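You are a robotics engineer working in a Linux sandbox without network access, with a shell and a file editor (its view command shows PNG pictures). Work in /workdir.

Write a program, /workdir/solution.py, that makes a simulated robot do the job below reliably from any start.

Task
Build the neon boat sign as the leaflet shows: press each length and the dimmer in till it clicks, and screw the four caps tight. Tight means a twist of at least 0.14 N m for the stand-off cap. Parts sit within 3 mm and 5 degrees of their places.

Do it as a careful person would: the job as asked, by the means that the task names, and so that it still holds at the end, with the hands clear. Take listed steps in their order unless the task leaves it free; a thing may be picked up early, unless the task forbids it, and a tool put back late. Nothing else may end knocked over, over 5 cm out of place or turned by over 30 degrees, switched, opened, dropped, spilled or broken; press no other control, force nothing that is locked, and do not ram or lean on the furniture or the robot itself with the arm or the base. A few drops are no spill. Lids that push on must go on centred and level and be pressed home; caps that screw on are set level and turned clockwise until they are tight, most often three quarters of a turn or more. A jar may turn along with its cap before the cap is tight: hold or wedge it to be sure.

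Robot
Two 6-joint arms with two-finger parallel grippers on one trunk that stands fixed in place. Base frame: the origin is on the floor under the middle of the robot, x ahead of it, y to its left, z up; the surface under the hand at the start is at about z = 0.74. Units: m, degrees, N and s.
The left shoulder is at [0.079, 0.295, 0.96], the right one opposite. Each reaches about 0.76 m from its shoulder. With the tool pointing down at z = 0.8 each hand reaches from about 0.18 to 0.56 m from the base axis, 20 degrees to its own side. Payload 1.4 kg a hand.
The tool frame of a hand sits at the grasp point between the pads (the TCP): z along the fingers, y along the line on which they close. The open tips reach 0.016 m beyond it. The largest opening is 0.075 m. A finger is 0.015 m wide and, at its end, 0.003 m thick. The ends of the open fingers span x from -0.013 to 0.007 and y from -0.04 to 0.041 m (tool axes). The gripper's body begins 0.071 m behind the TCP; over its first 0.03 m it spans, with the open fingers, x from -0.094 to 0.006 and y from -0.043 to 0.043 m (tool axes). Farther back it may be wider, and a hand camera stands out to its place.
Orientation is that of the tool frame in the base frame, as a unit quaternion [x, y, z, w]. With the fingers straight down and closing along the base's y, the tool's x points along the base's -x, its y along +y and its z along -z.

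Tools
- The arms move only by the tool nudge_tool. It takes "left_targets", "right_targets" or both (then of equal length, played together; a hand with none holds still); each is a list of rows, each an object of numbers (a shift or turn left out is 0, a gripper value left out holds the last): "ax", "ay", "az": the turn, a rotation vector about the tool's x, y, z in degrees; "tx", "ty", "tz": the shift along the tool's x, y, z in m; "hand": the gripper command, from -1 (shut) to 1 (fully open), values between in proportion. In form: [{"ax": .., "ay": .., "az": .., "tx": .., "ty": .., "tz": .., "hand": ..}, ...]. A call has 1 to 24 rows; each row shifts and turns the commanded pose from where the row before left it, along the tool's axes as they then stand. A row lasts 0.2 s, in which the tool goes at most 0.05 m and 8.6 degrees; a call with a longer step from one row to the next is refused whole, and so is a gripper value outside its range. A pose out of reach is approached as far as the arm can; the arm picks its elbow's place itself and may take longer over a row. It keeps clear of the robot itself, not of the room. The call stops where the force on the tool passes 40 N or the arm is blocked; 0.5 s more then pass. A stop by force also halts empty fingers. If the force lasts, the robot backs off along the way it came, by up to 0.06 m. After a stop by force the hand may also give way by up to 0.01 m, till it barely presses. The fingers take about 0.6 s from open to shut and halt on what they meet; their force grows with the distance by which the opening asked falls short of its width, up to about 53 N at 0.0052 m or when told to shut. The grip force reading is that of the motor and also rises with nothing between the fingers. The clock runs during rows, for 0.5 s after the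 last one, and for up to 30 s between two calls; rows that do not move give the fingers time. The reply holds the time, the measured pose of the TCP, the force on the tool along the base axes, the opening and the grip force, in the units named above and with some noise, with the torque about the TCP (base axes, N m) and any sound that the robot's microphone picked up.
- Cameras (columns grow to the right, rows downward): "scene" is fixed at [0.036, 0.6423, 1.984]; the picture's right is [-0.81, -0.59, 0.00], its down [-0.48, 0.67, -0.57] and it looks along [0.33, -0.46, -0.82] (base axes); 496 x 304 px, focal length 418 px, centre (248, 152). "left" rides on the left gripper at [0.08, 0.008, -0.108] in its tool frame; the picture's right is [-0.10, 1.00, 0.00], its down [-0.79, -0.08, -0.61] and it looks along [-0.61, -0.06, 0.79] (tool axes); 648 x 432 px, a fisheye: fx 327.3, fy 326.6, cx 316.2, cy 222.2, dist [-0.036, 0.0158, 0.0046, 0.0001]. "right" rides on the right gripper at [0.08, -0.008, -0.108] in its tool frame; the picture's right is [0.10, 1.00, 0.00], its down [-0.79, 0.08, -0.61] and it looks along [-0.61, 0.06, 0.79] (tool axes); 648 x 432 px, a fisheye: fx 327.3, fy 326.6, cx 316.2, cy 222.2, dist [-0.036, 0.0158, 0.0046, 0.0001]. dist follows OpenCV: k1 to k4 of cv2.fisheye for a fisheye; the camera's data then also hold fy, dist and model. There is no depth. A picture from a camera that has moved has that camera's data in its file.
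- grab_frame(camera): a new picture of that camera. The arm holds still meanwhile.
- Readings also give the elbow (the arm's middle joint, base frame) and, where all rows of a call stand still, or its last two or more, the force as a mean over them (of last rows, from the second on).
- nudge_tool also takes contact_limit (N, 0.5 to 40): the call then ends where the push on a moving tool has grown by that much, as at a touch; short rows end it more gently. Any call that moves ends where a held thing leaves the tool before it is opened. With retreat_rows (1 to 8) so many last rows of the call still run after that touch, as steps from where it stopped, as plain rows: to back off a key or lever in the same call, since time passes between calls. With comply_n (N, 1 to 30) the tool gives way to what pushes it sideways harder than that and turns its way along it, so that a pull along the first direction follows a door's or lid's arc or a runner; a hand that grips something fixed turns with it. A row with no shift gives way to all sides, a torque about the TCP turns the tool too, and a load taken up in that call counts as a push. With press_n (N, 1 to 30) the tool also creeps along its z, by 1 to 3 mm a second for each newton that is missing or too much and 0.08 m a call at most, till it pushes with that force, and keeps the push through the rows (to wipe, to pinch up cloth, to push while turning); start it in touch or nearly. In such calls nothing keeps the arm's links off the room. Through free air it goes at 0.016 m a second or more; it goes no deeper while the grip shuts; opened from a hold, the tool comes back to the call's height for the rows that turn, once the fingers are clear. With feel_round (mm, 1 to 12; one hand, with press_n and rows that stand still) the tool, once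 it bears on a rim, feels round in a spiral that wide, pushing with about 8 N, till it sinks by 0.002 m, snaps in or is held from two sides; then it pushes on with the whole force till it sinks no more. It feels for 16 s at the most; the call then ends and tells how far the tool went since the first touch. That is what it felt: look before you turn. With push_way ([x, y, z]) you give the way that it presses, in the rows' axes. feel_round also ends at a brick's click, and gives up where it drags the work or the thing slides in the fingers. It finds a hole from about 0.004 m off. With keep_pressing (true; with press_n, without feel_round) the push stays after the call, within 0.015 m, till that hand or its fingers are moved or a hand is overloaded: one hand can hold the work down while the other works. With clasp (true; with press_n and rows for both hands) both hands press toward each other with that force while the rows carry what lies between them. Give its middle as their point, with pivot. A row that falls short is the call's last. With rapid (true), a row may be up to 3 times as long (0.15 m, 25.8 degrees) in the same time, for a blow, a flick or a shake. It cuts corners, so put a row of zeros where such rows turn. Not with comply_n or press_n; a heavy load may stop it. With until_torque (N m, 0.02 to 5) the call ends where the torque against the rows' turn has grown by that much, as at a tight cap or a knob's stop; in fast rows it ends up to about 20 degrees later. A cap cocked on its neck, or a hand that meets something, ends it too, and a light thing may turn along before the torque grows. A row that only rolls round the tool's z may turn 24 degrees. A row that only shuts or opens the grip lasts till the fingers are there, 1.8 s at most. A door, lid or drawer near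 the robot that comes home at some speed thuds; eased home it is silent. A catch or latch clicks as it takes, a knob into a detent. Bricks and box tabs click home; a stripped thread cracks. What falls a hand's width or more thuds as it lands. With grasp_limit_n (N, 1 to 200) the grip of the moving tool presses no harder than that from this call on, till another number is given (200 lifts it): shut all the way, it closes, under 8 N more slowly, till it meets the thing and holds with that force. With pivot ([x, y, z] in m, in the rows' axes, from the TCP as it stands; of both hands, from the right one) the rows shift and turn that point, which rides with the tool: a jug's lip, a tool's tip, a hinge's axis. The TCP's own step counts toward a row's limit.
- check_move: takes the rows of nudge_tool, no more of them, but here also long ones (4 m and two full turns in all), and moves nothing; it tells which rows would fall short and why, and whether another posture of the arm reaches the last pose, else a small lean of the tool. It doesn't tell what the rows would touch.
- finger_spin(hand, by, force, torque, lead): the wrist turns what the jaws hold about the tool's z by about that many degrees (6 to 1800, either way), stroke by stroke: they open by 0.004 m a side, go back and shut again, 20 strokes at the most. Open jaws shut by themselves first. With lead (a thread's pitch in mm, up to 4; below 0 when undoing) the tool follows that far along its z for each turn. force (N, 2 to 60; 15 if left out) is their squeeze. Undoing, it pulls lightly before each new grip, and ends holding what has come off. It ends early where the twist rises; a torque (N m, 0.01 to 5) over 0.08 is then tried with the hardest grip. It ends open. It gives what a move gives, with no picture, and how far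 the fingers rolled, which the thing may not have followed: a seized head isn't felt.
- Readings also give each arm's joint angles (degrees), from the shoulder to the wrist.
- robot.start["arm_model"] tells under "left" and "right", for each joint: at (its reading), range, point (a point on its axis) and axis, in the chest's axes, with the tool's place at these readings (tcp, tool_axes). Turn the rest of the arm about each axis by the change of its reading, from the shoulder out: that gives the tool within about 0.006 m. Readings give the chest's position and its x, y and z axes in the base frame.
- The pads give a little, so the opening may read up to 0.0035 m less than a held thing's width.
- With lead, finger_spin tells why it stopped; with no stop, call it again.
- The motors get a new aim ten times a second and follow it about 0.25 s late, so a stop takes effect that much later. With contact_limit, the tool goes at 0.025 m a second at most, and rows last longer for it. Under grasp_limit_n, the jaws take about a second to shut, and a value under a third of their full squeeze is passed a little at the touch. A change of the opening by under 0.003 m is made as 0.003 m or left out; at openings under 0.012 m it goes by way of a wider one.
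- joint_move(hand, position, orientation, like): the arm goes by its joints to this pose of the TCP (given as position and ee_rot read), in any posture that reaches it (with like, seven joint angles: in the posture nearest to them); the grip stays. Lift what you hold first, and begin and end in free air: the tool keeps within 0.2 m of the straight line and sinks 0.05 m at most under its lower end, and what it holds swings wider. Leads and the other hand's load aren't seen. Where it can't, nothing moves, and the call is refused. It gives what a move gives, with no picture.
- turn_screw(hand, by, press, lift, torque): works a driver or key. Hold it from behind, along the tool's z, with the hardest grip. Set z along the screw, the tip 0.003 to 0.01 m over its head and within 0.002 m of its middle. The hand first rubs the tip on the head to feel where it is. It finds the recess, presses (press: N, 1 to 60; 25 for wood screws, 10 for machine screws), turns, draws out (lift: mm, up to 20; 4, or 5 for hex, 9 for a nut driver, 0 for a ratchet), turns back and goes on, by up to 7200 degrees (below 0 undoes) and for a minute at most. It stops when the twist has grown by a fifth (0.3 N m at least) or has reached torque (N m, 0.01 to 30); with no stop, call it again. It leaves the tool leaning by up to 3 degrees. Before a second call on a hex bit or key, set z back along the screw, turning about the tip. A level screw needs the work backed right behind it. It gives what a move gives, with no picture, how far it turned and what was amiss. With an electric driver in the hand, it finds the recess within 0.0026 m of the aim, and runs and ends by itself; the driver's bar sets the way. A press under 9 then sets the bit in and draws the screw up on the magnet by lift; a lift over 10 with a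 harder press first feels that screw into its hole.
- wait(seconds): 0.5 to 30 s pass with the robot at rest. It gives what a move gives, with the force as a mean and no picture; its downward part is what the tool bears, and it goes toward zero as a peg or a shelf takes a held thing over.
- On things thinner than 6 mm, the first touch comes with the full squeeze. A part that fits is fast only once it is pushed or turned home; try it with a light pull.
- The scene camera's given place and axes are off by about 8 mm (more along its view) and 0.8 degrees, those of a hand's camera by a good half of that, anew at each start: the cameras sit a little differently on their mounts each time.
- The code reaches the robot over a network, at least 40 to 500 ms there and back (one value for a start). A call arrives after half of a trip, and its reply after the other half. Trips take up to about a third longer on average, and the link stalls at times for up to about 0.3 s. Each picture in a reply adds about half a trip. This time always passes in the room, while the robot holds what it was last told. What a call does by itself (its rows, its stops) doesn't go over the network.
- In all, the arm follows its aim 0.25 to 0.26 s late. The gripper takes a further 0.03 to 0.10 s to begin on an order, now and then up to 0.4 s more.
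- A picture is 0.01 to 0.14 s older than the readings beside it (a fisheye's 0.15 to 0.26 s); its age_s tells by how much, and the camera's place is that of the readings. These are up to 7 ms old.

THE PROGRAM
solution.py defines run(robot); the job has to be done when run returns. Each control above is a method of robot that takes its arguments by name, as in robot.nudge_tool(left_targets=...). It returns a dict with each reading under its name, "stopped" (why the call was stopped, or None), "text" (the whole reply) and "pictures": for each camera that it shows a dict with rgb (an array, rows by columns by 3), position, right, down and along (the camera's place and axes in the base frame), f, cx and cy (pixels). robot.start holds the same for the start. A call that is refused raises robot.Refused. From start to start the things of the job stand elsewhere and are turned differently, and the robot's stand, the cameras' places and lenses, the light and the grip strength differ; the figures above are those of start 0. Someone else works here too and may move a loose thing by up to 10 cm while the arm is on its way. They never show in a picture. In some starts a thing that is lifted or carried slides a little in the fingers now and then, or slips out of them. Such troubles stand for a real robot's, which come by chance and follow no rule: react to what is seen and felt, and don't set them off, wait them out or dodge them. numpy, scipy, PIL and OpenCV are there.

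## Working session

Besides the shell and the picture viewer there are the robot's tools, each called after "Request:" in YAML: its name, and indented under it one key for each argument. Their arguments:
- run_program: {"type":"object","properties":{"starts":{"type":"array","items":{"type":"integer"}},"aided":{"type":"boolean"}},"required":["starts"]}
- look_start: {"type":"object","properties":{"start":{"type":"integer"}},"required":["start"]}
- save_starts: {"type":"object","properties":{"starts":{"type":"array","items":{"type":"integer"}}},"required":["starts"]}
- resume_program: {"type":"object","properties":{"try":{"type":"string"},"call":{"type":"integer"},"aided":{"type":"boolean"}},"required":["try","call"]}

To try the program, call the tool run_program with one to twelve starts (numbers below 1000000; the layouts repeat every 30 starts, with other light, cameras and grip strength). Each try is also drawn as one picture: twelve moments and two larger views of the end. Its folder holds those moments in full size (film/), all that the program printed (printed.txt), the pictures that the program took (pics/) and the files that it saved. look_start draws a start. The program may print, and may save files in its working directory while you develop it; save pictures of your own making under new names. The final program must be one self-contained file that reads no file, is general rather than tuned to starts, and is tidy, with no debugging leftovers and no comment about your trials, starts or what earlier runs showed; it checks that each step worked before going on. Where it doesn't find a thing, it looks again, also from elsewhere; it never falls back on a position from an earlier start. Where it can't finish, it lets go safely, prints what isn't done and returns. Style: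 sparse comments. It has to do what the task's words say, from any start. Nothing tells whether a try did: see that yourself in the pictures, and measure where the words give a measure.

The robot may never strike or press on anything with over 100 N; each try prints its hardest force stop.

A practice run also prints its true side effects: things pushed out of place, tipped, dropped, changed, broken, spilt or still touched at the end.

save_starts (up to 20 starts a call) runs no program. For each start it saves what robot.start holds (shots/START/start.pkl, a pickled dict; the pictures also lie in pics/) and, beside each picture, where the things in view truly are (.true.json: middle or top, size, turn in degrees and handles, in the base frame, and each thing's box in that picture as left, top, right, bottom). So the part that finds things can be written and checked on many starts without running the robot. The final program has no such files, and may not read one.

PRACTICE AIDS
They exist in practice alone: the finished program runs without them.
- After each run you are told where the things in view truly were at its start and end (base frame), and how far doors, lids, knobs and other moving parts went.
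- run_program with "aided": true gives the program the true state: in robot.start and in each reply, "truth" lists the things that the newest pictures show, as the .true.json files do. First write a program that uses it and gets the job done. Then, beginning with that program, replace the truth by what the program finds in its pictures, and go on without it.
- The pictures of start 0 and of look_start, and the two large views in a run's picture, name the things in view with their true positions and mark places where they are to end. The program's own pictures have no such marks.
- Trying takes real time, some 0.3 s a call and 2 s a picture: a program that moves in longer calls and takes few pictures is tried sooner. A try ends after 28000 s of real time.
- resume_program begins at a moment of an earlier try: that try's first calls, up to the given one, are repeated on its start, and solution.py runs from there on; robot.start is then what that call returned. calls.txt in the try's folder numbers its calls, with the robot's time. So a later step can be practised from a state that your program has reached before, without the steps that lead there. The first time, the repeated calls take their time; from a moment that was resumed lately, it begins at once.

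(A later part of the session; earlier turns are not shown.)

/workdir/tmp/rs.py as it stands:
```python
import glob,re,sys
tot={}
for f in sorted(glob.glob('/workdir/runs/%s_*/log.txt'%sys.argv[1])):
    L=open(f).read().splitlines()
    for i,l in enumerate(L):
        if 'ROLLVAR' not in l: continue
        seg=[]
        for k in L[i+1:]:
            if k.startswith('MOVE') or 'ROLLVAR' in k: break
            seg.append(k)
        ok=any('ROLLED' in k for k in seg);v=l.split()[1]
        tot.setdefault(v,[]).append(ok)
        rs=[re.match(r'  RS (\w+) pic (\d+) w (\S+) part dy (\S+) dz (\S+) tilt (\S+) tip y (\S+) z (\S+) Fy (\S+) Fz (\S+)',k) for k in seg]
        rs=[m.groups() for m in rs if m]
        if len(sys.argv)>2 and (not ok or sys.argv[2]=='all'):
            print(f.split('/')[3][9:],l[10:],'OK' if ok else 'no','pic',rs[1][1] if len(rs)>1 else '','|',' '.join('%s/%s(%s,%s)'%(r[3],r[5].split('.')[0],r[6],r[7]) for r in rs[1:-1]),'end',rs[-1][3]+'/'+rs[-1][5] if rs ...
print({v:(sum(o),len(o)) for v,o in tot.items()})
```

```bash
cd /workdir; cat src/90_job.py src/70_hands.py
```

```text
# ---------------------------------------------------------------- the job

TRIES = 9  # setbacks allowed for each part
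MOST_TIME = 5500  # s
MISHAPS = (Trouble, ValueError, cv2.error)


class Lost(Trouble):
    """No more of a kind of part can be found or reached."""


class Job(CapFitter):
    def __init__(self, robot):
        super().__init__(robot)
        self.move, self.failed = None, []

    def choices(self, places):
        """Pairs of a loose part and a place for it: parts on the board first, then the most promising, then the closest."""
        def rank(pair):
            thing, place = pair
            misses = sum(norm(at - thing.pose[:3, 3]) < 0.02 for at in self.misses)
            return (misses - is_raised(thing.pose) * 1.6 + thing.misfits.count(place) - len(thing.misfits) / 2
                    + norm(thing.pose[:3, 3] - (self.bench.board @ place.seat)[:3, 3]) / 4)

        pairs = [(thing, place) for thing in self.bench.things for place in places if thing.shape.upright is place.shape]
        return [pair for pair in sorted(pairs, key=rank) if rank(pair) < 2.9]

    def plan(self, places):
        for thing, place in self.choices(places):
            self.last_seen = thing.pose[:3, 3]
            if thing.shape is not place.shape and not thing.foot_known:
                self.find_foot(thing, sum(move.kind == 'roll' for move in self.failed) == 5)
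            move = plan_move(self.bench, list(self.arms.values()), thing, place, self.failed)
            if move:
                return move, place
        return None

    def search(self, places):
        """Looks for a part that can be taken: from all sides where one was last seen, then all over the table."""
        last, shape = self.last_seen[:2], places[0].shape
        spots = sorted(grid((0.28, 0.46, 0.64), np.arange(-0.63, 0.64, 0.18)), key=lambda spot: norm(spot - last))
        looks = [(last, h) for h in (0, 60, -60)] + [(spot, h) for h in (0, 50) for spot in spots]
        for number, (spot, heading) in enumerate(looks):
            if number > 2 and len({thing for thing, _ in self.choices(places)}) >= len(places):
                break
            picture = self.view(self.nearest_arm(spot), (*spot, TABLE_Z + 0.01), 0.25, (heading, -10, 0))
            if picture:
                self.bench.note(picture, shape if shape in self.dropped else None)
                log('  search',picture.number,spot,[(t.shape.name,t.pose[:3,3]) for t in self.bench.things if t.shape.upright is places[0].shape],true_of(self.robot,places[0].shape.name)) #dbg
                planned = self.plan(places)
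                if planned or any(place.state == 'loose' for place in places):
                    return planned
        raise Lost('no %s can be found within reach' % shape.name)

    def fasten(self, place):
        place.tries += 1
        if place.shape.name == 'cap':
            return self.screw_tight(place)
        if not self.lies_in_place(place):
            raise Trouble('the %s does not lie in its place' % place.shape.name)
        self.move = plan_press(self.bench, self.arms.values(), place, self.failed)
        if not self.move:
            raise Trouble('there is no room to press the %s' % place.shape.name)
        self.press_again(self.move, place)

    def advance(self, places):
        """One move toward filling one of these like places."""
        planned = all(place.state == 'empty' for place in places) and (self.plan(places) or self.search(places))
        for place in places:
            if place.state == 'loose':
                return self.fasten(place)
        move, place = planned
        self.move = move
        log('MOVE',move.thing.shape.name,move.arm.hand,'cost %.1f'%move.cost,move.kind,None if move.spot is None else move.spot[:2,3],'from',move.thing.pose[:3,3],'to',place.seat[:2,3],'hold',move.hold[:3,3]*1000,'tilt %.0f'%angle_between(move.hold[:3,2],-UP),'t',self.robot.time,'call',self.robot.count) #dbg
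        if move.kind == 'roll':
            return self.roll_over(move)
        if move.kind == 'rake':
            return self.rake_in(move)
        self.take(move)
        if move.kind == 'carry':
            move.thing.carries += 1
            self.put(move.arm, move.spot)
        elif place.shape.name == 'cap':
            self.set_on_stud(move.arm, place)
        else:
            self.seat(move.arm, [place] + [p for p in places if p is not place and p not in move.thing.misfits])

    def give_up_hold(self, arm):
        self.dropped.add(self.held.shape.upright)
        self.last_seen, self.held = (arm.tool @ inv(self.grasp))[:3, 3], None

    def clear_hand(self, arm):
        if self.held and not fills_grip(arm, self.span):
            self.give_up_hold(arm)
        if Relief(self.bench).clearance(arm, arm.tool, arm.width) < 0.02:
            self.back_out(arm) if self.held else self.let_go(arm, arm.width + 0.008)
        if self.board_in_doubt:
            self.find_board_again(arm)
        if self.held:
            self.set_aside(arm)

    def recover(self):
        """Gets the hand empty and clear after a setback."""
        for _ in range(3):
            with contextlib.suppress(*MISHAPS):
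                return self.clear_hand(self.busy)
        if self.held:
            self.give_up_hold(self.busy)
        with contextlib.suppress(*MISHAPS):
            self.let_go(self.busy, self.busy.width + 0.012)

    def fill(self, places):
        """Works at a step of the leaflet till its places are filled, or it has failed too often."""
        self.failed, self.misses, setbacks = [], [], 0
        self.listen_anew()
        for place in places:
            place.tries = 0
        while setbacks < TRIES * len(places) and (unfilled := [p for p in places if p.state != 'seated' and p.tries < TRIES - 1]):
            if max(arm.reply['time_s'] for arm in self.arms.values()) > MOST_TIME:
                raise Trouble('the time is up')
            self.move = None
            try:
                self.advance(unfilled)
                setbacks += 0.25
            except Lost as lost:
                log('LOST',lost) #dbg
                return
            except MISHAPS as trouble:
                log('TROUBLE',trouble,'' if isinstance(trouble,Trouble) else traceback.format_exc()) #dbg
                setbacks += 1
                self.failed += [self.move] if self.move else []
                self.recover()

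    def inspect(self):
        """Looks over the board; a place that is seen to be bare has to be filled again."""
        places, counts = self.bench.places, 0
        for arm, x in itertools.product(self.arms.values(), (-0.05, 0.05)):
            picture = self.view(arm, self.bench.board[:3, 3] + (x, 0.06 * SIDE[arm.hand], 0), 0.27)
            fit = picture and fit_board(picture, places, self.bench.board, (0.004,) * 3 + (1,) * 3, (8, 5, 3, 3))
            if fit and fit.share > 0.5:
                counts = counts + np.array([coverage(picture, p.shape, fit.pose @ p.seat) for p in places])
        log('INSPECT',np.transpose(counts)) #dbg
        for place, (shown, coloured) in zip(places, counts + np.zeros((len(places), 2))):
            if place.state != 'empty' and shown > 15 and coloured < 0.15 * shown:
                place.state = 'empty'
                self.dropped.add(place.shape)

    def build(self):
        self.survey()
        steps = [list(step) for _, step in itertools.groupby(self.bench.places, lambda place: place.shape)]
        for step in steps[:-1] + steps:
            self.fill(step)
        self.inspect()
        for step in steps:
            self.fill(step)


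def run(robot):
    job = Job(robot)
    try:
        job.build()
    except MISHAPS as trouble:
        print('Stopped:', trouble)
        job.recover()
    for arm in job.arms.values():
        with contextlib.suppress(*MISHAPS):
            job.park(arm)
    undone = [place.shape.name for place in job.bench.places if place.state != 'seated']
    print('Not done: ' + ', '.join(undone) if undone else 'The sign is built.')
# ---------------------------------------------------------------- getting about and looking

HOME = np.array([0.0, 5, 5, 75, 0, 0])
GAZE = unit(np.array([0, -0.2, 1]))  # toward the free part of a hand's picture
FARTHER = np.array([0, 0.04, 0.09])
VIEW_ANGLES = grid(np.arange(-90, 91, 15), np.arange(-30, 46, 7.5), np.arange(-24, 25, 12))


class Cell:
    """Both arms at the bench."""

    def __init__(self, robot):
        self.robot, self.sounds = robot, []
        self.arms = {hand: Arm(robot, hand, self.sounds) for hand in SIDE}
        self.calibration = Calibration(self.arms)
        self.bench = Bench(self.calibration)
        self.busy, self.held, self.grasp, self.first_grasp = self.arms['left'], None, None, None
        self.board_in_doubt, self.misses, self.dropped, self.last_seen = False, [], set(), TABLE[:3, 3]
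        self.random = np.random.default_rng(0)

    @property
    def clicked(self):
        return bool(self.sounds) and self.sounds[-1][0] == 'snap'

    def listen_anew(self):
        """Forgets what has been heard. A pop before any click means that a part near the hand has come out of its clips."""
        seated = [place for place in self.bench.places if place.state == 'seated' and place.shape.name != 'cap']
        if seated and self.sounds and self.sounds[0][0] == 'pop':
            min(seated, key=lambda p: norm(apply(self.bench.board @ p.seat, p.shape.line) - self.sounds[0][1]).min()).state = 'loose'
        self.sounds.clear()

    def load(self, tools):
        return apply(tools @ inv(self.grasp), self.held.shape.points[::7])

    def route(self, arm, goal):
        """A joint path that keeps the hand and its load off the things on the table, and off the robot."""
        def room(q):
            tools = arm.tool_at(q)
            below = relief.clearance(arm, tools, arm.width)
            if self.held:
                below = np.minimum(below, relief.room_below(relief.fine, self.load(tools)))
            return np.c_[below, off_body(arm.hand, q) + 0.01]

        relief = Relief(self.bench)
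        ends = np.array([arm.q, goal])
        first, last = np.minimum(room(ends) - 0.004, 0.03)
        for drawn in sorted(grid(*[(0, 0.2, 0.5, 1)] * 2), key=sum):
            needs = (first, np.minimum(np.maximum(first, last) + 0.03 * drawn.any(), 0.03), last)
            path = np.r_[ends[:1], ends + drawn[:, None] * (HOME - ends) * (0, 1, 1, 1, 1, 0), ends[1:]]
            if all(np.all(room(np.linspace(a, b, int(abs(b - a).max() / 2) + 2)) > need) for a, b, need in zip(path, path[1:], needs)):
                break
        return [b for a, b in zip(path, path[1:]) if abs(b - a).max() > 0.01] or [goal]

    def park(self, arm):
        parked = HOME + (60 * SIDE[arm.hand], 0, 0, 0, 0, 0)
        if abs(arm.q - parked).max() > 5:
            arm.glide(self.route(arm, parked))

    def travel(self, arm, tools, opening=None):
        """Goes to the first of the poses and on through the others, with the other arm out of the way."""
        goals = arm.joints(np.array(tools))
        if np.isnan(goals).any():
            raise Trouble('a pose is out of reach')
        self.busy = arm
        for other in self.arms.values():
            if other is not arm:
                self.park(other)
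        arm.glide([*self.route(arm, goals[0]), *goals[1:]], opening)

    def view(self, arm, point, distance, wish=(0, -10, 0), room=0.04, rate_eyes=None):
        """Takes a picture of a point, with the tool's heading, pitch and roll near those wished for.
        Of several distances it likes the first best."""
        point, angles = np.array(point, float), np.tile(VIEW_ANGLES, (np.size(distance), 1))
        away, distance = point - arm_root(arm.hand), np.repeat(distance, len(VIEW_ANGLES))
        heading, pitch, roll = angles.T
        rot = turn(2, np.degrees(np.arctan2(away[1], away[0])) + heading) @ turn(1, -pitch) @ turn(0, roll) @ DOWN @ arm.mount[:3, :3]
        eyes = point - distance[:, None] * (rot @ GAZE)
        tools = pose(rot, eyes) @ inv(arm.mount)
        cost = strain(arm, tools, 0) + norm((angles - wish) / (45, 20, 20)) ** 2 + ((distance - distance[0]) / 0.025) ** 2
        cost += rate_eyes(eyes) if rate_eyes else 0
        hidden = np.all(abs(np.linspace(eyes, point, 12)) < np.add(BASE_CORNER, 0.02), -1).any(0)
        cost[hidden | (clearances(Relief(self.bench), arm, tools, WIDE_OPEN, np.isfinite(cost)) < room)] = np.inf
        with contextlib.suppress(Trouble):
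            if np.isfinite(cost.min()):
                self.travel(arm, [tools[cost.argmin()]], None if self.held else WIDE_OPEN)
                return arm.look()
        return None

    def view_from_above(self, arm, thing):
        middle, distance = thing.pose[:3, 3], max(0.13 + thing.shape.radius, 0.18)
        return self.view(arm, middle, distance + FARTHER, room=0.02, rate_eyes=lambda eyes: (angle_between(eyes - middle, UP) / 16) ** 2)

    def nearest_arm(self, point):
        return self.arms['left' if point[1] > 0 else 'right']

    def survey(self):
        """Looks over the table, and calibrates each camera on its fingers and each arm on the board."""
        pictures = []
        for arm in self.arms.values():
            side = SIDE[arm.hand]
            spots = ((0.36, 0.55), (0.6, 0.55), (0.6, 0.27), (0.33, 0.25), (0.3, 0), (0.47, 0))
            own = [p for p in (self.view(arm, (x, side * y, TABLE_Z), 0.37) for x, y in spots) if p]
            self.find_mount(arm, own)
            self.calibrate(arm, own)
            pictures += own
        for picture in pictures:
            picture.place(self.arms[picture.hand].tool_at(picture.q))
            self.bench.note(picture)
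            picture.shrink()

    def find_mount(self, arm, pictures):
        """Finds the camera on the hand; if the fingers do not stand out, it looks at them over more of the table."""
        for x, y in grid((0.55, 0.45, 0.65), (0.45, 0.3, 0.6)):
            mount = fit_mount(arm.hand, pictures) if pictures else None
            if mount is not None:
                arm.mount = mount
                for picture in pictures:
                    picture.set_mount(mount)
                    picture.shrink()
                return
            pictures += filter(None, [self.view(arm, (x, SIDE[arm.hand] * y, TABLE_Z), 0.2)])
        raise Trouble('the %s camera does not show the fingers' % arm.hand)

    def add_board_view(self, picture):
        """Finds the board near where it is expected, or else anywhere."""
        picture.place(self.arms[picture.hand].tool_at(picture.q))
        fit = self.calibration.views and find_board_near(picture, self.bench.places, [self.bench.board])
        fit = fit or search_board(picture, self.bench.places)
        if fit:
            self.calibration.add(picture, fit)
        picture.shrink()
        return bool(fit)

    def board_views(self, arm):
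        for heading, x, y in grid((0, 40), (0.45, 0.38, 0.52), (-0.05, -0.18, 0.08)):
            picture = self.view(arm, (x, y, TABLE_Z), 0.34, (SIDE[arm.hand] * heading, -10, 0))
            if picture:
                yield picture
        raise Trouble('the board is nowhere to be seen')

    def find_board_again(self, arm):
        for picture in self.board_views(arm):
            fit = search_board(picture, self.bench.places)
            closer = fit and self.view(arm, fit.pose[:3, 3], 0.25)
            fit = closer and find_board_near(closer, self.bench.places, [fit.pose])
            if fit:
                self.calibration.move_board(fit.pose)
                self.board_in_doubt = False
                self.bench.note(picture)
                return

    def calibrate(self, arm, pictures):
        side = SIDE[arm.hand]
        if not sum(self.add_board_view(p) for p in pictures[:-4:-1]):
            any(map(self.add_board_view, self.board_views(arm)))
        wishes = (((0, 0), (-50, 0, 0)), ((0.05, 0.05), (0, 25, 20)), ((0.03, -0.07), (0, 20, -20)),
                  ((-0.06, -0.04), (50, -10, 0)), ((-0.05, 0.07), (0, -15, 0)), ((0.02, 0.08), (70, 5, 0)))
        for (x, y), wish in wishes:
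            picture = self.view(arm, self.bench.board[:3, 3] + (x, side * y, 0), 0.22, wish)
            if picture:
                self.add_board_view(picture)
```

```bash
cd /workdir; cat src/50_bench.py; cat dev/x14.py; cat dev/harness.py; cat dev/an.py
```

```text
# ---------------------------------------------------------------- the bench: what lies where, and where there is room


def hand_points():
    """Points along a finger's edges, and points on the rest of the hand."""
    front, back = FINGER_RINGS[:3, 1], FINGER_RINGS[:3, 2]
    rails = [*FINGER_RINGS[:3].swapaxes(0, 1), (2 * front + back) / 3, (front + 2 * back) / 3]
    edges = np.concatenate([resample(rail[i:i + 2], step) for rail in rails for i, step in ((0, 0.003), (1, 0.007))])
    body = [grid(np.linspace(-0.094, 0.008, 7), np.linspace(-0.045, 0.045, 6), (-0.071, -0.105)),
            grid(np.linspace(-0.052, 0.008, 4), (-0.04, 0.04), (-0.05,)),
            grid((-0.085, -0.005), (-0.04, 0.04), (-0.14, -0.2)),
            grid((0.03, 0.05), (-0.01, 0.01), (-0.11,))]
    return edges, np.concatenate(body)


FINGER_POINTS, BODY_POINTS = hand_points()
CAMERA_POINTS = grid((-0.015, 0.015), (-0.015, 0.015), (-0.026, 0.002))
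KNOB = turn(2, np.arange(0, 360, 30)) @ (0.009, 0, 0.022)


def fingers(opening):
    return np.concatenate([finger(FINGER_POINTS, side, opening) for side in (1, -1)])


@functools.cache
def fixtures(place):
    """Footprints, in the part's frame, of the clips, stops or stud at a place."""
    shape = place.shape
    if shape.name == 'cap':
        return [grid((-0.003, 0.003), (-0.003, 0.003), (0,))]
    line, along = shape.line, tangents(shape.line)
    spots = [(line[0] - 0.002 * along[0], along[0], 0.001, 0.004), (line[-1] + 0.002 * along[-1], along[-1], 0.001, 0.004)]
    for clip in place.clips:
        way = along[norm(line[:, :2] - clip).argmin()]
        spots += [(np.r_[clip, 0] + side * (shape.width / 2 + 0.0018) * np.cross(UP, way), way, 0.004, 0.0012) for side in (1, -1)]
    return [at + grid((-long, long), (-wide, wide)) @ np.array([way, np.cross(UP, way)]) for at, way, long, wide in spots]


class Relief:
    """The heights of all that stands on the table, a millimetre to the cell."""

    def __init__(self, bench, without=None):
        self.fine = cv2.resize(bench.clutter(), None, fx=3, fy=3, interpolation=cv2.INTER_NEAREST)
        layers = [(BOARD_Z, self.cells(apply(bench.board, grid(*np.outer(BOARD_HALF, (-1, 1)), (0,)))))]
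        solids = [(t.pose, t.shape) for t in bench.things if t is not without]
        for place in bench.places:
            seat = bench.board @ place.seat
            layers += [(BOARD_Z + CLIP_HEIGHT, outline) for outline in self.cells(apply(seat, fixtures(place)))]
            solids += [(seat, place.shape)] * (place.state != 'empty')
        for frame, shape in solids:
            rings = apply(frame, shape.rings)
            top, cells = rings[..., 2].max(), self.cells(rings)
            layers += [(top, pair) for pair in np.concatenate([cells[:-1], cells[1:]], 1)]
            if shape.name == 'dimmer':
                layers.append((apply(frame, KNOB)[:, 2].max(), self.cells(apply(frame, KNOB))))
        for top, outline in sorted(layers, key=lambda layer: layer[0]):
            cv2.fillConvexPoly(self.fine, cv2.convexHull(outline), float(top))
        self.fine = cv2.dilate(self.fine, np.ones((3, 3), np.uint8))
        self.coarse = cv2.dilate(self.fine, np.ones((19, 19), np.uint8))

    def cells(self, points):
        cells = np.rint((points[..., :2] - (TABLE[:2, 3] - TABLE_HALF)) / MM + 1).astype(np.int32)
        return np.clip(cells, 0, np.array(self.fine.shape[::-1], np.int32) - 1)

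    def room_below(self, layer, points):
        cells = self.cells(points)
        return (points[..., 2] - layer[cells[..., 1], cells[..., 0]]).min(-1)

    def clearance(self, arm, tools, opening):
        """How far the hand could sink from each pose; negative where it would touch something."""
        if tools.ndim > 2 and len(tools) > 400:
            return np.concatenate([self.clearance(arm, some, opening) for some in np.array_split(tools, len(tools) // 200)])
        body = apply(tools, np.r_[BODY_POINTS, apply(arm.mount, CAMERA_POINTS)])
        tips = apply(tools, fingers(opening))
        return np.minimum(self.room_below(self.fine, tips), self.room_below(self.coarse, body) - 0.005)


class Bench:
    def __init__(self, calibration):
        self.calibration, self.places, self.things = calibration, make_places(), []
        self.cells = apply(TABLE, plane_points(TABLE_HALF, CELL))
        self.bare, self.open, self.pale = (np.zeros(self.cells.shape[:2], bool) for _ in range(3))

    @property
    def board(self):
        return self.calibration.board

    def off_board(self, points):
        return (abs(apply(inv(self.board), points)[..., :2]) - BOARD_HALF).max(-1)

    def is_on_table(self, points):
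        cells = np.rint((points[..., :2] - TABLE[:2, 3] + TABLE_HALF) / CELL).astype(int)
        table = (self.bare | self.near_things(0.015)) & (self.off_board(self.cells) > 0)
        return table[cells[..., 1].clip(0, len(table) - 1), cells[..., 0].clip(0, table.shape[1] - 1)].mean() > 0.95

    def near(self, things, radius):
        near = np.zeros(self.bare.shape, np.uint8)
        for thing in things:
            line = np.rint((apply(inv(TABLE) @ thing.pose, thing.shape.line)[:, :2] + TABLE_HALF) / CELL).astype(np.int32)
            cv2.polylines(near, [np.r_[line, line[-1:]]], False, 1, int((2 * radius + thing.shape.width) / CELL))
        return near > 0

    def near_things(self, radius, without=None):
        return self.near([thing for thing in self.things if thing is not without], radius)

    def remove(self, thing):
        self.bare = self.bare | self.near_things(0.008) & ~self.near_things(0.008, thing)
        self.open = self.open | self.near_things(0.02) & ~self.near_things(0.02, thing)
        self.things = [t for t in self.things if t is not thing]

    def without(self, thing):
        bench = copy.copy(self)
        bench.remove(thing)
        return bench

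    def forget(self, thing):
        self.bare &= ~self.near([thing], 0.003)
        self.things.remove(thing)

    def note(self, picture, stray=None):
        """Takes in what a picture shows of the table and of the parts on it, and of a stray part on the board."""
        at, clear = top_view(picture, 0)
        bare, floor, pale = (sample(picture.mask(colour), at) * clear > 0.9 for colour in ('table', 'floor', 'grey'))
        self.bare, self.open, self.pale = self.bare | bare, self.open | bare | floor, self.pale | pale
        for thing in [t for t in self.things if is_gone(picture, t)]:
            self.remove(thing)
        found = find_parts(picture, list({p.shape: 0 for p in self.places}), self.off_board(self.cells) < 0.003)
        if stray and not any(t.shape.upright is stray and self.off_board(t.pose[:3, 3]) < 0.04 for t in found):
            found += self.strays(picture, stray)
        for new in found:
            same = [t for t in self.things if apart(t, new) < 0.011]
            if all(new.distance < t.distance + 0.03 for t in same):
                new.misfits, new.carries = [place for t in same for place in t.misfits], sum(t.carries for t in same)
                self.things = [t for t in self.things if t not in same] + [new]

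    def strays(self, picture, shape):
        """Parts of a kind that lie about on the board. One that has fallen into its place is noted as loose there."""
        def share_over(thing, place):
            line = apply(inv(self.board @ place.seat) @ thing.pose, thing.shape.line)
            return np.mean(norm((line[:, None] - place.shape.line)[..., :2]).min(1) < (0.005 if place.state == 'empty' else 0.009))

        filled = [p for p in self.places if p.state != 'empty' and tint(p.shape) == tint(shape)]
        picture.clear = covered(picture, [(self.board @ p.seat, p.shape) for p in filled])
        found = find_parts(picture, [shape], self.off_board(self.cells) > 0.03, STRAY_Z)
        found = [t for t in found if self.off_board(t.pose[:3, 3]) < 0.005 and all(share_over(t, p) < 0.5 for p in filled)]
        for thing, place in itertools.product(found, self.places):
            if place.state == 'empty' and place.shape is thing.shape and thing in found and share_over(thing, place) == 1:
                place.state = 'loose'
                found.remove(thing)
        return found

    def clutter(self):
        """Heights for what is neither table nor part: small things are low, large ones may be tall."""
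        unknown = np.uint8(~self.open & ~self.near_things(0.02) & (self.off_board(self.cells) > 0.035))
        unknown &= cv2.dilate(np.uint8(self.pale & ~self.open), disc(10))
        large = cv2.dilate(cv2.morphologyEx(unknown, cv2.MORPH_OPEN, disc(8)), disc(8)) & unknown & (self.cells[..., 0] > 0.55)
        return np.float32(TABLE_Z + 0.02 * cv2.morphologyEx(unknown, cv2.MORPH_OPEN, disc(1)) + 0.25 * large)

    def free_spots(self, shape, thing=None):
        """Poses on the table with room around the part, and a cost for those with little."""
        free = (self.bare | self.near_things(0.006)) & ~self.near_things(0.003, thing) & (self.off_board(self.cells) > 0)
        room = cv2.distanceTransform(cv2.morphologyEx(np.uint8(free), cv2.MORPH_CLOSE, disc(1)), cv2.DIST_L2, 3) * CELL
        cells = np.argwhere(room[::8, ::8] > 0.02)[:, ::-1] * 8
        yaws = [0] if shape.name == 'cap' else np.arange(0, 360, 30)
        at, yaw = np.repeat(cells * CELL - TABLE_HALF, len(yaws), 0), np.tile(yaws, len(cells))
        local = flat_pose(*at.T, 0, yaw)
        line = np.rint((apply(local, shape.line)[..., :2] + TABLE_HALF) / CELL).astype(int)
        least = room[line[..., 1].clip(0, room.shape[0] - 1), line[..., 0].clip(0, room.shape[1] - 1)].min(1) - shape.width / 2
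        keep = (least > (0.021 if shape is not shape.upright else 0.016)) & (local[:, 0, 3] + TABLE[0, 3] < 0.68)
        return TABLE @ local[keep], (0.05 - least[keep]).clip(0) ** 2 * 1200


def is_gone(picture, thing):
    at = picture.pixels(thing.pose, thing.shape.line[None] + 0.008 * UP)
    near = norm(thing.pose[:3, 3] - picture.camera[:3, 3]) < max(thing.distance + 0.05, 0.3)
    return near and (sample(cv2.erode(picture.mask('table'), disc(4)) * picture.clear, at) > 0.9).mean() > 0.4


def apart(a, b):
    return norm(apply(a.pose, a.shape.line)[:, None] - apply(b.pose, b.shape.line)).min()
class Enough(Exception): pass
KEYS={}
for _s in range(40):
    _d=pickle.load(open('/workdir/shots/%d/start.pkl'%_s,'rb'));KEYS[(*np.round(_d['left_position'],4),*np.round(_d['right_position'],4))]=_s
del _d
R=' r2 r3 r4 r7 r9 r10'
PLAN={4:'n4 n8'+R,13:'n4'+R,17:'n2 n7 n4'+R,19:'n7'+R,22:'n4'+R,26:'n9 n12'+R,0:'n4'+R,11:'n4 n10'+R,5:'n4'+R,7:'n4'+R,14:'n0'+R,9:'n4'+R}
_adv=Job.advance
def advance(job,places):
    if job.robot.time>job.limit or open('log.txt').read().count('TROUBLE')>14: raise Enough
    if job.mode=='r' and all(t.shape is t.shape.upright for t in job.bench.things if t.shape.upright is places[0].shape): raise Lost('rolled')
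    checkpoint(job,'c%d'%job.robot.count)
    _adv(job,places)
Job.advance=advance
COUNT=[0]
_roll=Handler.roll_over
def roll_over(self, move):
    var=COUNT[0]%3;COUNT[0]+=1
    log('  ROLLVAR',var,move.thing.shape.name,move.arm.hand,'pitch %.0f roll %.0f'%(np.degrees(np.arctan2(move.hold[2,0],-move.hold[2,2])),np.degrees(np.arcsin(move.hold[2,1]))))
    move.hold=shifted(move.hold,(0,-.0012*var,0));_roll(self,move)
Handler.roll_over=roll_over
@guarded
def run(robot):
    k=np.r_[robot.start['left_position'],robot.start['right_position']];s=KEYS[min(KEYS,key=lambda a:norm(k-a))];log('start',s)
    robot=Spy(robot);job=Job(robot);job.survey();checkpoint(job,'survey');job.limit=660;COUNT[0]=s
    log('THINGS',[(t.shape.name,t.pose[:2,3].round(3).tolist()) for t in job.bench.things])
    G=groups(job)
    if s in (19,22): globals()["RAKING"]=2
    try:
        for item in PLAN[s].split():
            job.mode,i=item[0],int(item[1:])
            job.fill(G[i])
    except Enough: pass
    log('END',robot.time,[(p.shape.name,p.state) for p in job.bench.places if p.state!='empty'])
import pickle,os,time,traceback,re
np.set_printoptions(precision=2,suppress=True,linewidth=200)
LOG=open('log.txt','w');SHOTS=[];LAST=[];CALLS=[]
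S6=np.array([1000,1000,1000,57.3,57.3,57.3])
def log(*a): print(*a,file=LOG,flush=True)
class Spy:
    def __init__(s,robot,count=0): s._r=robot;s.start=robot.start;s.Refused=robot.Refused;s.count=count;s.truth=robot.start.get('truth');s.time=robot.start.get('time_s',0)
    def __getattr__(s,name):
        f=getattr(s._r,name)
        def call(**k):
            try: r=f(**k)
            except s.Refused as e: log('  REFUSED',name,str(e)[:300]);raise
            s.count+=1;s.time=r.get('time_s',s.time)
            if r.get('pictures'): s.truth=r.get('truth')
            CALLS.append((s.count,name,k,{a:b for a,b in r.items() if a not in('pictures','truth')}))
            extra=[l for l in r['text'].splitlines() if not re.match(r'(time_s|left_|right_|chest|right joints|left joints|stops so far)',l)]
            if extra and name!='grab_frame': log('  #%d %s: %s'%(s.count,name,' | '.join(extra)[:400]))
            return r
        return call
_look=Arm.look
def look(arm):
    p=_look(arm);p.number=len(SHOTS);LAST[:]=[p]
    SHOTS.append(dict(call=arm.robot.count,hand=arm.hand,q=p.q,tool=p.tool,mount=p.mount,gain=arm.gain,width=arm.width,truth=arm.robot.truth,force=arm.force));return p
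Arm.look=look
class _P(pickle.Pickler):
    def persistent_id(s,o):
        if isinstance(o,Spy): return 'robot'
        if isinstance(o,type) and globals().get(o.__name__) is o and o.__module__==Arm.__module__: return 'class '+o.__name__
def checkpoint(w,tag,*more):
    with open('ck_%s.pkl'%tag,'wb') as f: _P(f).dump((w.robot.count,w,more))
    log('checkpoint',tag,'call',w.robot.count,'t',w.robot.time)
def restore(robot,path):
    spy=Spy(robot) if robot else None
    class U(pickle.Unpickler):
        def persistent_load(s,i): return spy if i=='robot' else globals()[i[6:]]
    count,w,more=U(open(path,'rb')).load()
    if spy: spy.count=count
    return (w,*more)
def true_of(robot,name):
    t=robot.truth;t=t['things'] if isinstance(t,dict) else t or []
    return [(x['centre'],x['yaw'],x.get('tilt')) for x in t if name in x['name']]
def guarded(f):
    def run(robot):
        pickle.dump({k:v for k,v in robot.start.items() if k!='pictures'},open('start.pkl','wb'))
        try: f(robot)
        except Exception: s=traceback.format_exc();log(s);print(s[-600:])
        finally: pickle.dump((SHOTS,CALLS),open('calls.pkl','wb'))
    return run
def cap_height(job,board,place):
    p=LAST[0];g=board@place.seat;f=fit_shape([p],place.shape,g,(.0002,.0002,.004,1,1,1),(8,5,3,3))
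    return 'pic %d h %.1f (%.2f)'%(p.number,1000*(inv(g)@f.pose)[2,3],f.share)
def probe(*a): pass
def groups(job):
    out={}
    for p in job.bench.places: out.setdefault(p.shape,[]).append(p)
    return list(out.values())
exec(open('/workdir/dev/load.py').read())
import os
_src=open('/workdir/dev/harness.py').read().replace("open('log.txt','w')","sys.stdout");exec(_src)
def load_run(d):
    shots,calls=pickle.load(open(f'/workdir/runs/{d}/calls.pkl','rb'))
    files=sorted(glob.glob(f'/workdir/runs/{d}/pics/*.png'),key=lambda f:int(os.path.basename(f).split('_')[0]))
    files=[f for f in files if not os.path.basename(f).startswith('000')][-len(shots):]
    for s,f in zip(shots,files): s['file']=f
    return shots,calls
def pic(s):
    j=json.load(open(s['file'][:-3]+'json'));j['rgb']=cv2.imread(s['file'])[...,::-1].copy()
    p=Picture(j,s['gain'],s['mount'],s['width']);p.q,p.hand=s['q'],s['hand'];p.place(s['tool']);p.bgr=j['rgb'][...,::-1].copy();return p
def sheet(ims,cols,out='/workdir/tmp/m.png'):
    ims=list(ims);ims+=[ims[0]*0]*(-len(ims)%cols)
    cv2.imwrite(out,np.vstack([np.hstack(ims[i:i+cols]) for i in range(0,len(ims),cols)]))
def crop(p,solids=(),box=(190,450,32,312),sc=1.3,text=''):
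    im=cv2.resize(p.bgr,None,fx=sc,fy=sc,interpolation=cv2.INTER_CUBIC)
    for i,(f,s) in enumerate(solids): draw(p,f,s,im,[(255,0,255),(0,255,255),(0,0,255)][i%3],sc)
    x0,x1,y0,y1=(int(v*sc) for v in box);im=im[y0:y1,x0:x1][::-1,::-1].copy()
    cv2.putText(im,text,(4,14),0,.5,(0,255,255),1);return im
```

```bash
cd /workdir; cat tmp/pu.py; python3 tmp/rs.py 030; grep -n -v "^checkpoint" runs/030_start4/log.txt | sed -n '/pennant/,$p' | cut -c1-260 | head -120
```

```text
import glob,re
import numpy as np
for f in sorted(glob.glob('/workdir/runs/0[23][0-9]_*/log.txt')):
    run=f.split('/')[3]
    if int(run[:3])<23: continue
    L=open(f).read().splitlines();cur=None;out=[]
    for i,l in enumerate(L):
        if l.startswith(('MOVE','TOP')): cur=l.split();tilt=re.search(r'tilt (\d+)',l).group(1);first=True
        if not cur or cur[1]!='pennant': continue
        m=re.match(r'    push (\d+) cost (\S+) .*lead \[(.*?)\].*w \S+ (.*)',l)
        if m:
            if first: out.append('| %s %s p%s'%(cur[0][0],cur[2][0],tilt));first=False
            out.append(m.group(1)+('*' if 'snap' in m.group(4) else ''))
        if 'stopped in row' in l:
            if first: out.append('| %s %s p%s'%(cur[0][0],cur[2][0],tilt));first=False
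            out.append(('B' if 'blocked' in l else 'F')+re.search(r'row (\d+)',l).group(1)+('*' if 'snap' in l else ''))
    if out: print(run,' '.join(out))
{'0': (14, 21), '1': (20, 21), '2': (21, 23)}
5:THINGS [('short gleam', [0.315, 0.464]), ('mainsail', [0.598, 0.462]), ('deck line', [0.63, -0.112]), ('deck line', [0.5, 0.258]), ('dimmer', [0.439, 0.484]), ('pennant', [0.393, 0.423]), ('long gleam', [0.502, 0.423]), ('hull', [0.334, 0.287]), ('mast', [0.
7:  FOOT 24 eye [-17.73 119.84 133.75] [1.2, 12.5] False
8:  crease 0.45
9:  spot 24 pennant 33 1.00 sd 1.4 [-0.04  1.59 -0.87 -0.   -0.   -0.44]
10:MOVE pennant left cost 0.2 roll None from [0.39 0.42 0.74] to [-0.03  0.11] hold [ 6.4  -0.71 28.75] tilt 8 t 102.6 call 55
11:  ROLLVAR 1 pennant left pitch 0 roll -8
12:  overlook slant 23 tilt 0 back 0.09 cost 0.1
13:  ways [55.4, 5.0, 6.3]
14:  spot 25 pennant 31 0.94 sd 0.8 [-0.15 -0.64 -0.55 -0.    0.    0.1 ]
15:  close 26 0.96 [-0.31  0.05 -0.84  0.01  0.01 -0.45] open 0.013 z -1.4
16:  touch miss [ 0.01 -0.97 -1.07] F [-1.3  0.9  6.1]
17:  drag miss [  0.97 -19.95   4.88] tip z 10.2 F [ 0.5 -1.8  9.6]
18:  drag miss [  1.88 -20.37   4.67] tip z 9.5 F [ 6.2  2.  10.4]
19:  drag miss [  1.48 -18.19   5.2 ] tip z 9.4 F [7.5 1.3 7.8]
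20:  overlook slant 23 tilt 0 back 0.09 cost 0.1
21:  ways [1.4, 40.2, 60.3]
22:  spot 27 pennant 33 1.00 sd 0.9 [ 0.43  1.47  0.3  -0.01  0.01 -0.5 ]
23:  ROLLED
25:MOVE pennant left cost 7.4 seat None from [0.38 0.43 0.74] to [-0.03  0.11] hold [-19.31   0.    17.8 ] tilt 47 t 121.1 call 68
26:  overlook slant 38 tilt 30 back 0.09 cost 1.7
27:  ways [1.2, 33.1, 70.1]
28:  spot 28 pennant 33 1.00 sd 1.8 [-2.56 -0.37  0.74 -0.   -0.01 -0.22]
29:  close 29 0.88 [ 1.04  0.16 -2.62 -0.02 -0.04  0.16] open 0.033 z -1.9
30:  grip miss [-0.21 -0.08  0.59 -0.85  0.14  0.19]
31:  hold 30 w 10.5 7 1.00 1.00 doubt 3 1 [-0.2  -0.4  -0.46 -0.13 -1.08 -0.42]
32:  hold 31 w 10.4 7 0.88 1.00 doubt 22 2 [-0.2  -0.49 -0.56 -0.35 -1.16  0.57]
33:  board 31 150 0.77 [-0.16  3.2  -0.2   0.05 -0.05 -0.17] sd [0.34 0.15 0.24]
34:  BOARD SHIFTED
35:  hold 32 w 11.1 8 0.67 0.80 doubt 65 73 [-0.15  0.85 -0.81  0.16 -0.59  1.88]
36:  board 32 93 0.70 [ 0.2  -0.83  0.79  0.01 -0.1  -0.06] sd [0.55 0.19 0.27]
37:TROUBLE a pose is out of reach 
38:  hold 33 w 11.1 8 1.00 1.00 doubt 2 1 [-0.21 -0.29 -0.49 -0.07 -1.03 -0.46]
39:  put miss [-0.27 -0.76  3.34  1.35  0.89  1.25] F [-2.  -0.8  5.5]
41:MOVE pennant left cost 8.3 seat None from [0.63 0.34 0.74] to [-0.03  0.11] hold [ 6.69  0.   17.8 ] tilt 47 t 160.5 call 91
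42:  overlook slant 45 tilt 22 back 0.09 cost 2.4
43:  ways [0.8, 64.9, 73.3]
44:  spot 34 pennant 33 1.00 sd 1.8 [-1.62  0.22  0.39  0.   -0.01  0.79]
45:  close 30 0.91 [ 0.32  0.04 -2.49 -0.01 -0.11 -0.2 ] open 0.033 z -2.1
46:  grip miss [-0.06 -0.43 -0.39 -0.2   0.37 -0.13]
47:  hold 36 w 10.5 15 0.94 0.80 doubt 19 32 [-0.06 -0.37  0.11 -0.27 -0.55  0.36]
48:  hold 37 w 10.9 14 0.88 0.88 doubt 33 33 [-0.03 -0.38 -0.21 -0.13 -0.15  0.22]
49:  board 37 136 0.81 [ 0.2  -2.49 -1.53  0.04 -0.01 -0.06] sd [0.27 0.11 0.21]
50:  hold 38 w 11.1 14 0.88 0.93 doubt 36 37 [-0.29 -0.25 -0.04  0.17  0.    0.43]
51:  board 38 109 0.76 [-0.06 -0.55  1.66 -0.03 -0.03 -0.11] sd [0.36 0.15 0.25]
52:  hover miss [ 0.69 -0.12  3.29 -2.06  0.26 -1.15] worst 1.2
53:  hold 39 w 11.1 14 0.88 0.82 doubt 35 51 [-0.27 -0.25 -0.09  0.24 -0.03  0.62]
54:  board 39 97 0.78 [-0.57  0.18 -1.79  0.   -0.01  0.09] sd [0.37 0.16 0.23]
55:  off [-0.58 -0.62 -0.6  -1.63 -0.91 -1.27  4.84  3.52  4.18] F [-12.4   6.2   3.3] [([0.61, -0.026, 0.783], -92.0, 16)]
56:    push 23 cost 1.5 slant [ 0.05 -0.05] F [-3.   0.5  5.9] lead [-0.18  9.87  5.69 13.41  5.49 -1.5 ] moved [ 0.55  0.62 -5.92] w 11.1 []
57:  #112 nudge_tool: stopped in row 9 (left hand): the arm was blocked; the commanded pose is now the measured one
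58:  PRESSED pennant False short 0.0
59:  hold 40 w 11.1 14 0.88 0.94 doubt 35 21 [-0.27 -0.25 -0.03  0.16  0.01  0.58]
60:  board 40 92 0.74 [-0.73 -3.13 -3.07 -0.75  0.31  0.08] sd [0.39 0.16 0.24]
61:  off [-0.78 -0.81 -0.79  2.22  2.86  2.54  7.29  6.08  6.68] F [-11.3   5.4   2.8] [([0.617, -0.028, 0.788], -92.0, 18)]
62:  hold 41 w 11.1 13 0.81 0.78 doubt 43 37 [-0.02 -0.36 -0.14 -0.15 -0.1   0.35]
63:  board 41 111 0.76 [ 0.89  3.16  4.67  0.83 -0.25 -0.04] sd [0.35 0.15 0.24]
64:  hover miss [ 0.37 -0.46  0.2  -0.81  1.72  0.51] worst 1.3
65:  hold 42 w 11.1 7 0.78 0.95 doubt 32 27 [-0.02 -0.23 -0.14 -0.03 -0.09  0.51]
66:  board 42 95 0.78 [-0.69  0.19 -1.39 -0.11 -0.05 -0.01] sd [0.38 0.15 0.24]
67:  off [3.33 3.32 3.33 1.14 0.8  0.97 7.09 6.58 6.84] F [-5.1  1.6  3.1] [([0.612, -0.03, 0.785], -93.0, 18)]
68:    push 23 cost 1.6 slant [ 0.05 -0.05] F [-7.1  2.5  6. ] lead [-0.18  9.87  5.72 13.91  5.42 -1.68] moved [-2.37 -1.09 -2.02] w 11.1 []
69:  #123 nudge_tool: stopped in row 10 (left hand): the arm was blocked; the commanded pose is now the measured one
70:  PRESSED pennant False short 0.0
71:  hold 43 w 11.1 14 0.88 0.92 doubt 37 32 [-0.26 -0.28 -0.08  0.17 -0.02  0.53]
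72:  board 43 96 0.77 [-1.01 -3.32 -2.13 -0.74  0.4   0.16] sd [0.36 0.15 0.21]
73:  off [ 2.7   2.69  2.7  -1.66 -2.34 -2.    5.57  5.54  5.55] F [-12.4   5.3   0.6] [([0.611, -0.03, 0.787], -94.0, 18)]
74:  end 215.9
76:  board 44 126 0.95 [-1.3  -3.35 -0.14  0.03  0.1   0.2 ] sd [0.14 0.3  0.27]
77:  LIES 44 pennant 29 0.88 [ 2.04  1.98  2.01 -1.35 -0.37 -0.86  2.63  4.54  3.59] [([0.612, -0.028, 0.78], -98.0, 13)]
78:TOP pennant right poke 0.0 [ 6.34 -3.64 31.27] cost 2.5 tilt 41 t 227.9 call 132
79:  board 45 101 0.75 [-0.82 -3.98 -0.48  0.09 -0.07  0.14] sd [0.36 0.29 0.23]
80:  BOARD SHIFTED
81:  touch [-1.28  1.82  2.8 ] F [-2.3 -1.4  3. ]
82:  #137 nudge_tool: stopped in row 5 (right hand): the force on the tool passed its limit at 40 N (the readings are from after the stop); the commanded pose is now the measured one
83:  PRESSED pennant False
84:TROUBLE the pennant does not click 
86:  board 46 120 0.96 [ 0.68  0.36 -0.61  0.01  0.01 -0.03] sd [0.14 0.3  0.28]
87:  LIES 46 pennant 32 0.94 [ 2.81  2.49  2.65 -0.32 -2.48 -1.4   2.12  6.41  4.27] [([0.612, -0.028, 0.78], -101.0, 14)]
88:TROUBLE the pennant does not lie in its place 
90:  search 47 [ 0.6  -0.03] [('pennant', array([ 0.6 , -0.03,  0.77]))] [([0.612, -0.028, 0.78], -101.0, 14)]
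91:  search 48 [ 0.6  -0.03] [('pennant', array([ 0.6 , -0.03,  0.77]))] [([0.612, -0.028, 0.78], -101.0, 14)]
92:  search 49 [ 0.6  -0.03] [('pennant', array([ 0.6 , -0.03,  0.77]))] [([0.612, -0.028, 0.78], -101.0, 14)]
93:LOST no pennant can be found within reach
95:  search 50 [ 0.6  -0.03] [] [([0.722, -0.385, 0.748], -69.0, 0)]
96:  search 51 [ 0.6  -0.03] [] [([0.722, -0.385, 0.748], -69.0, 0)]
97:  search 52 [ 0.6  -0.03] [] [([0.722, -0.385, 0.748], -69.0, 0)]
98:  search 53 [ 0.64 -0.09] [] [([0.722, -0.385, 0.748], -69.0, 0)]
99:  search 54 [0.64 0.09] [] [([0.722, -0.385, 0.748], -69.0, 0)]
100:  search 55 [ 0.46 -0.09] [] [([0.722, -0.385, 0.748], -69.0, 0)]
101:  search 56 [0.46 0.09] [] [([0.722, -0.385, 0.748], -69.0, 0)]
102:  UNSETTLED [-0.08 -0.63  1.88 -1.43  0.5  -0.15]
103:  search 57 [ 0.64 -0.27] [] [([0.722, -0.385, 0.748], -69.0, 0)]
104:  search 58 [ 0.46 -0.27] [] [([0.722, -0.385, 0.748], -69.0, 0)]
105:  UNSETTLED [-0.61  0.56 -2.64  0.52 -0.93  0.06]
106:  ADRIFT [-0.63  0.62 -2.75  0.55 -0.93  0.06]
107:  search 59 [0.64 0.27] [] [([0.722, -0.385, 0.748], -69.0, 0)]
108:  search 60 [ 0.28 -0.09] [] [([0.722, -0.385, 0.748], -69.0, 0)]
109:  search 61 [0.46 0.27] [] [([0.722, -0.385, 0.748], -69.0, 0)]
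110:  search 62 [0.28 0.09] [] [([0.722, -0.385, 0.748], -69.0, 0)]
111:  UNSETTLED [ 0.1  -0.2   0.04  0.16  0.28  1.56]
112:  search 63 [ 0.28 -0.27] [] [([0.722, -0.385, 0.748], -69.0, 0)]
113:  search 64 [ 0.64 -0.45] [('sun', array([ 0.71, -0.38,  0.74]))] [([0.722, -0.385, 0.748], -69.0, 0)]
114:MOVE sun right cost 6.1 carry [ 0.51 -0.31] from [ 0.71 -0.38  0.74] to [0.11 0.02] hold [-40.45 -22.55  18.51] tilt 41 t 380.2 call 193
115:  overlook slant 44 tilt 15 back 0.12 cost 5.1
116:  ways [5.9]
117:  spot 65 sun 74 0.99 sd 1.2 [ 1.44  2.38 -0.89  0.02  0.02  0.49]
118:  close 67 0.92 [-1.05 -1.99 -1.09  0.   -0.04 -0.  ] open 0.033 z -2.0
119:  grip miss [ 0.44 -0.77  2.23  0.23 -0.63 -0.82]
120:  hold 67 w 11.1 52 1.00 1.00 doubt 29 18 [-2.32  2.84  0.84 -0.57 -0.08  3.78]
121:  hold 68 w 11.1 52 1.00 1.00 doubt 28 28 [-2.4   2.68  0.74 -0.52  0.08  3.64]
122:  put miss [ 1.34 -0.31  1.39  0.03  0.2   0.08] F [-2.6 -0.6  7. ]
124:MOVE sun right cost 1.2 seat None from [ 0.51 -0.31  0.74] to [0.11 0.02] hold [ 7.18 19.37 19.4 ] tilt 12 t 405.7 call 208
125:  overlook slant 33 tilt 0 back 0.09 cost 0.2
126:  ways [5.1]
127:  spot 69 sun 79 1.00 sd 0.6 [ 0.35  1.6  -1.78 -0.   -0.06 -0.19]
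128:  close 62 1.00 [ 0.17  0.15  0.31  0.02 -0.1  -0.02] open 0.033 z -1.5
129:  grip miss [ 1.69 -1.17  1.45  1.06 -0.31 -0.3 ]
130:  hold 71 w 12.2 37 1.00 1.00 doubt 23 19 [-1.5   0.28  1.4  -0.41 -0.36 -1.45]
131:  hold 72 w 12.2 37 1.00 1.00 doubt 29 26 [-1.51  0.34  1.46 -0.38 -0.33 -1.49]
132:  board 72 158 0.91 [ 1.32  1.39 -0.23  0.11 -0.1  -0.08] sd [0.14 0.11 0.12]
```

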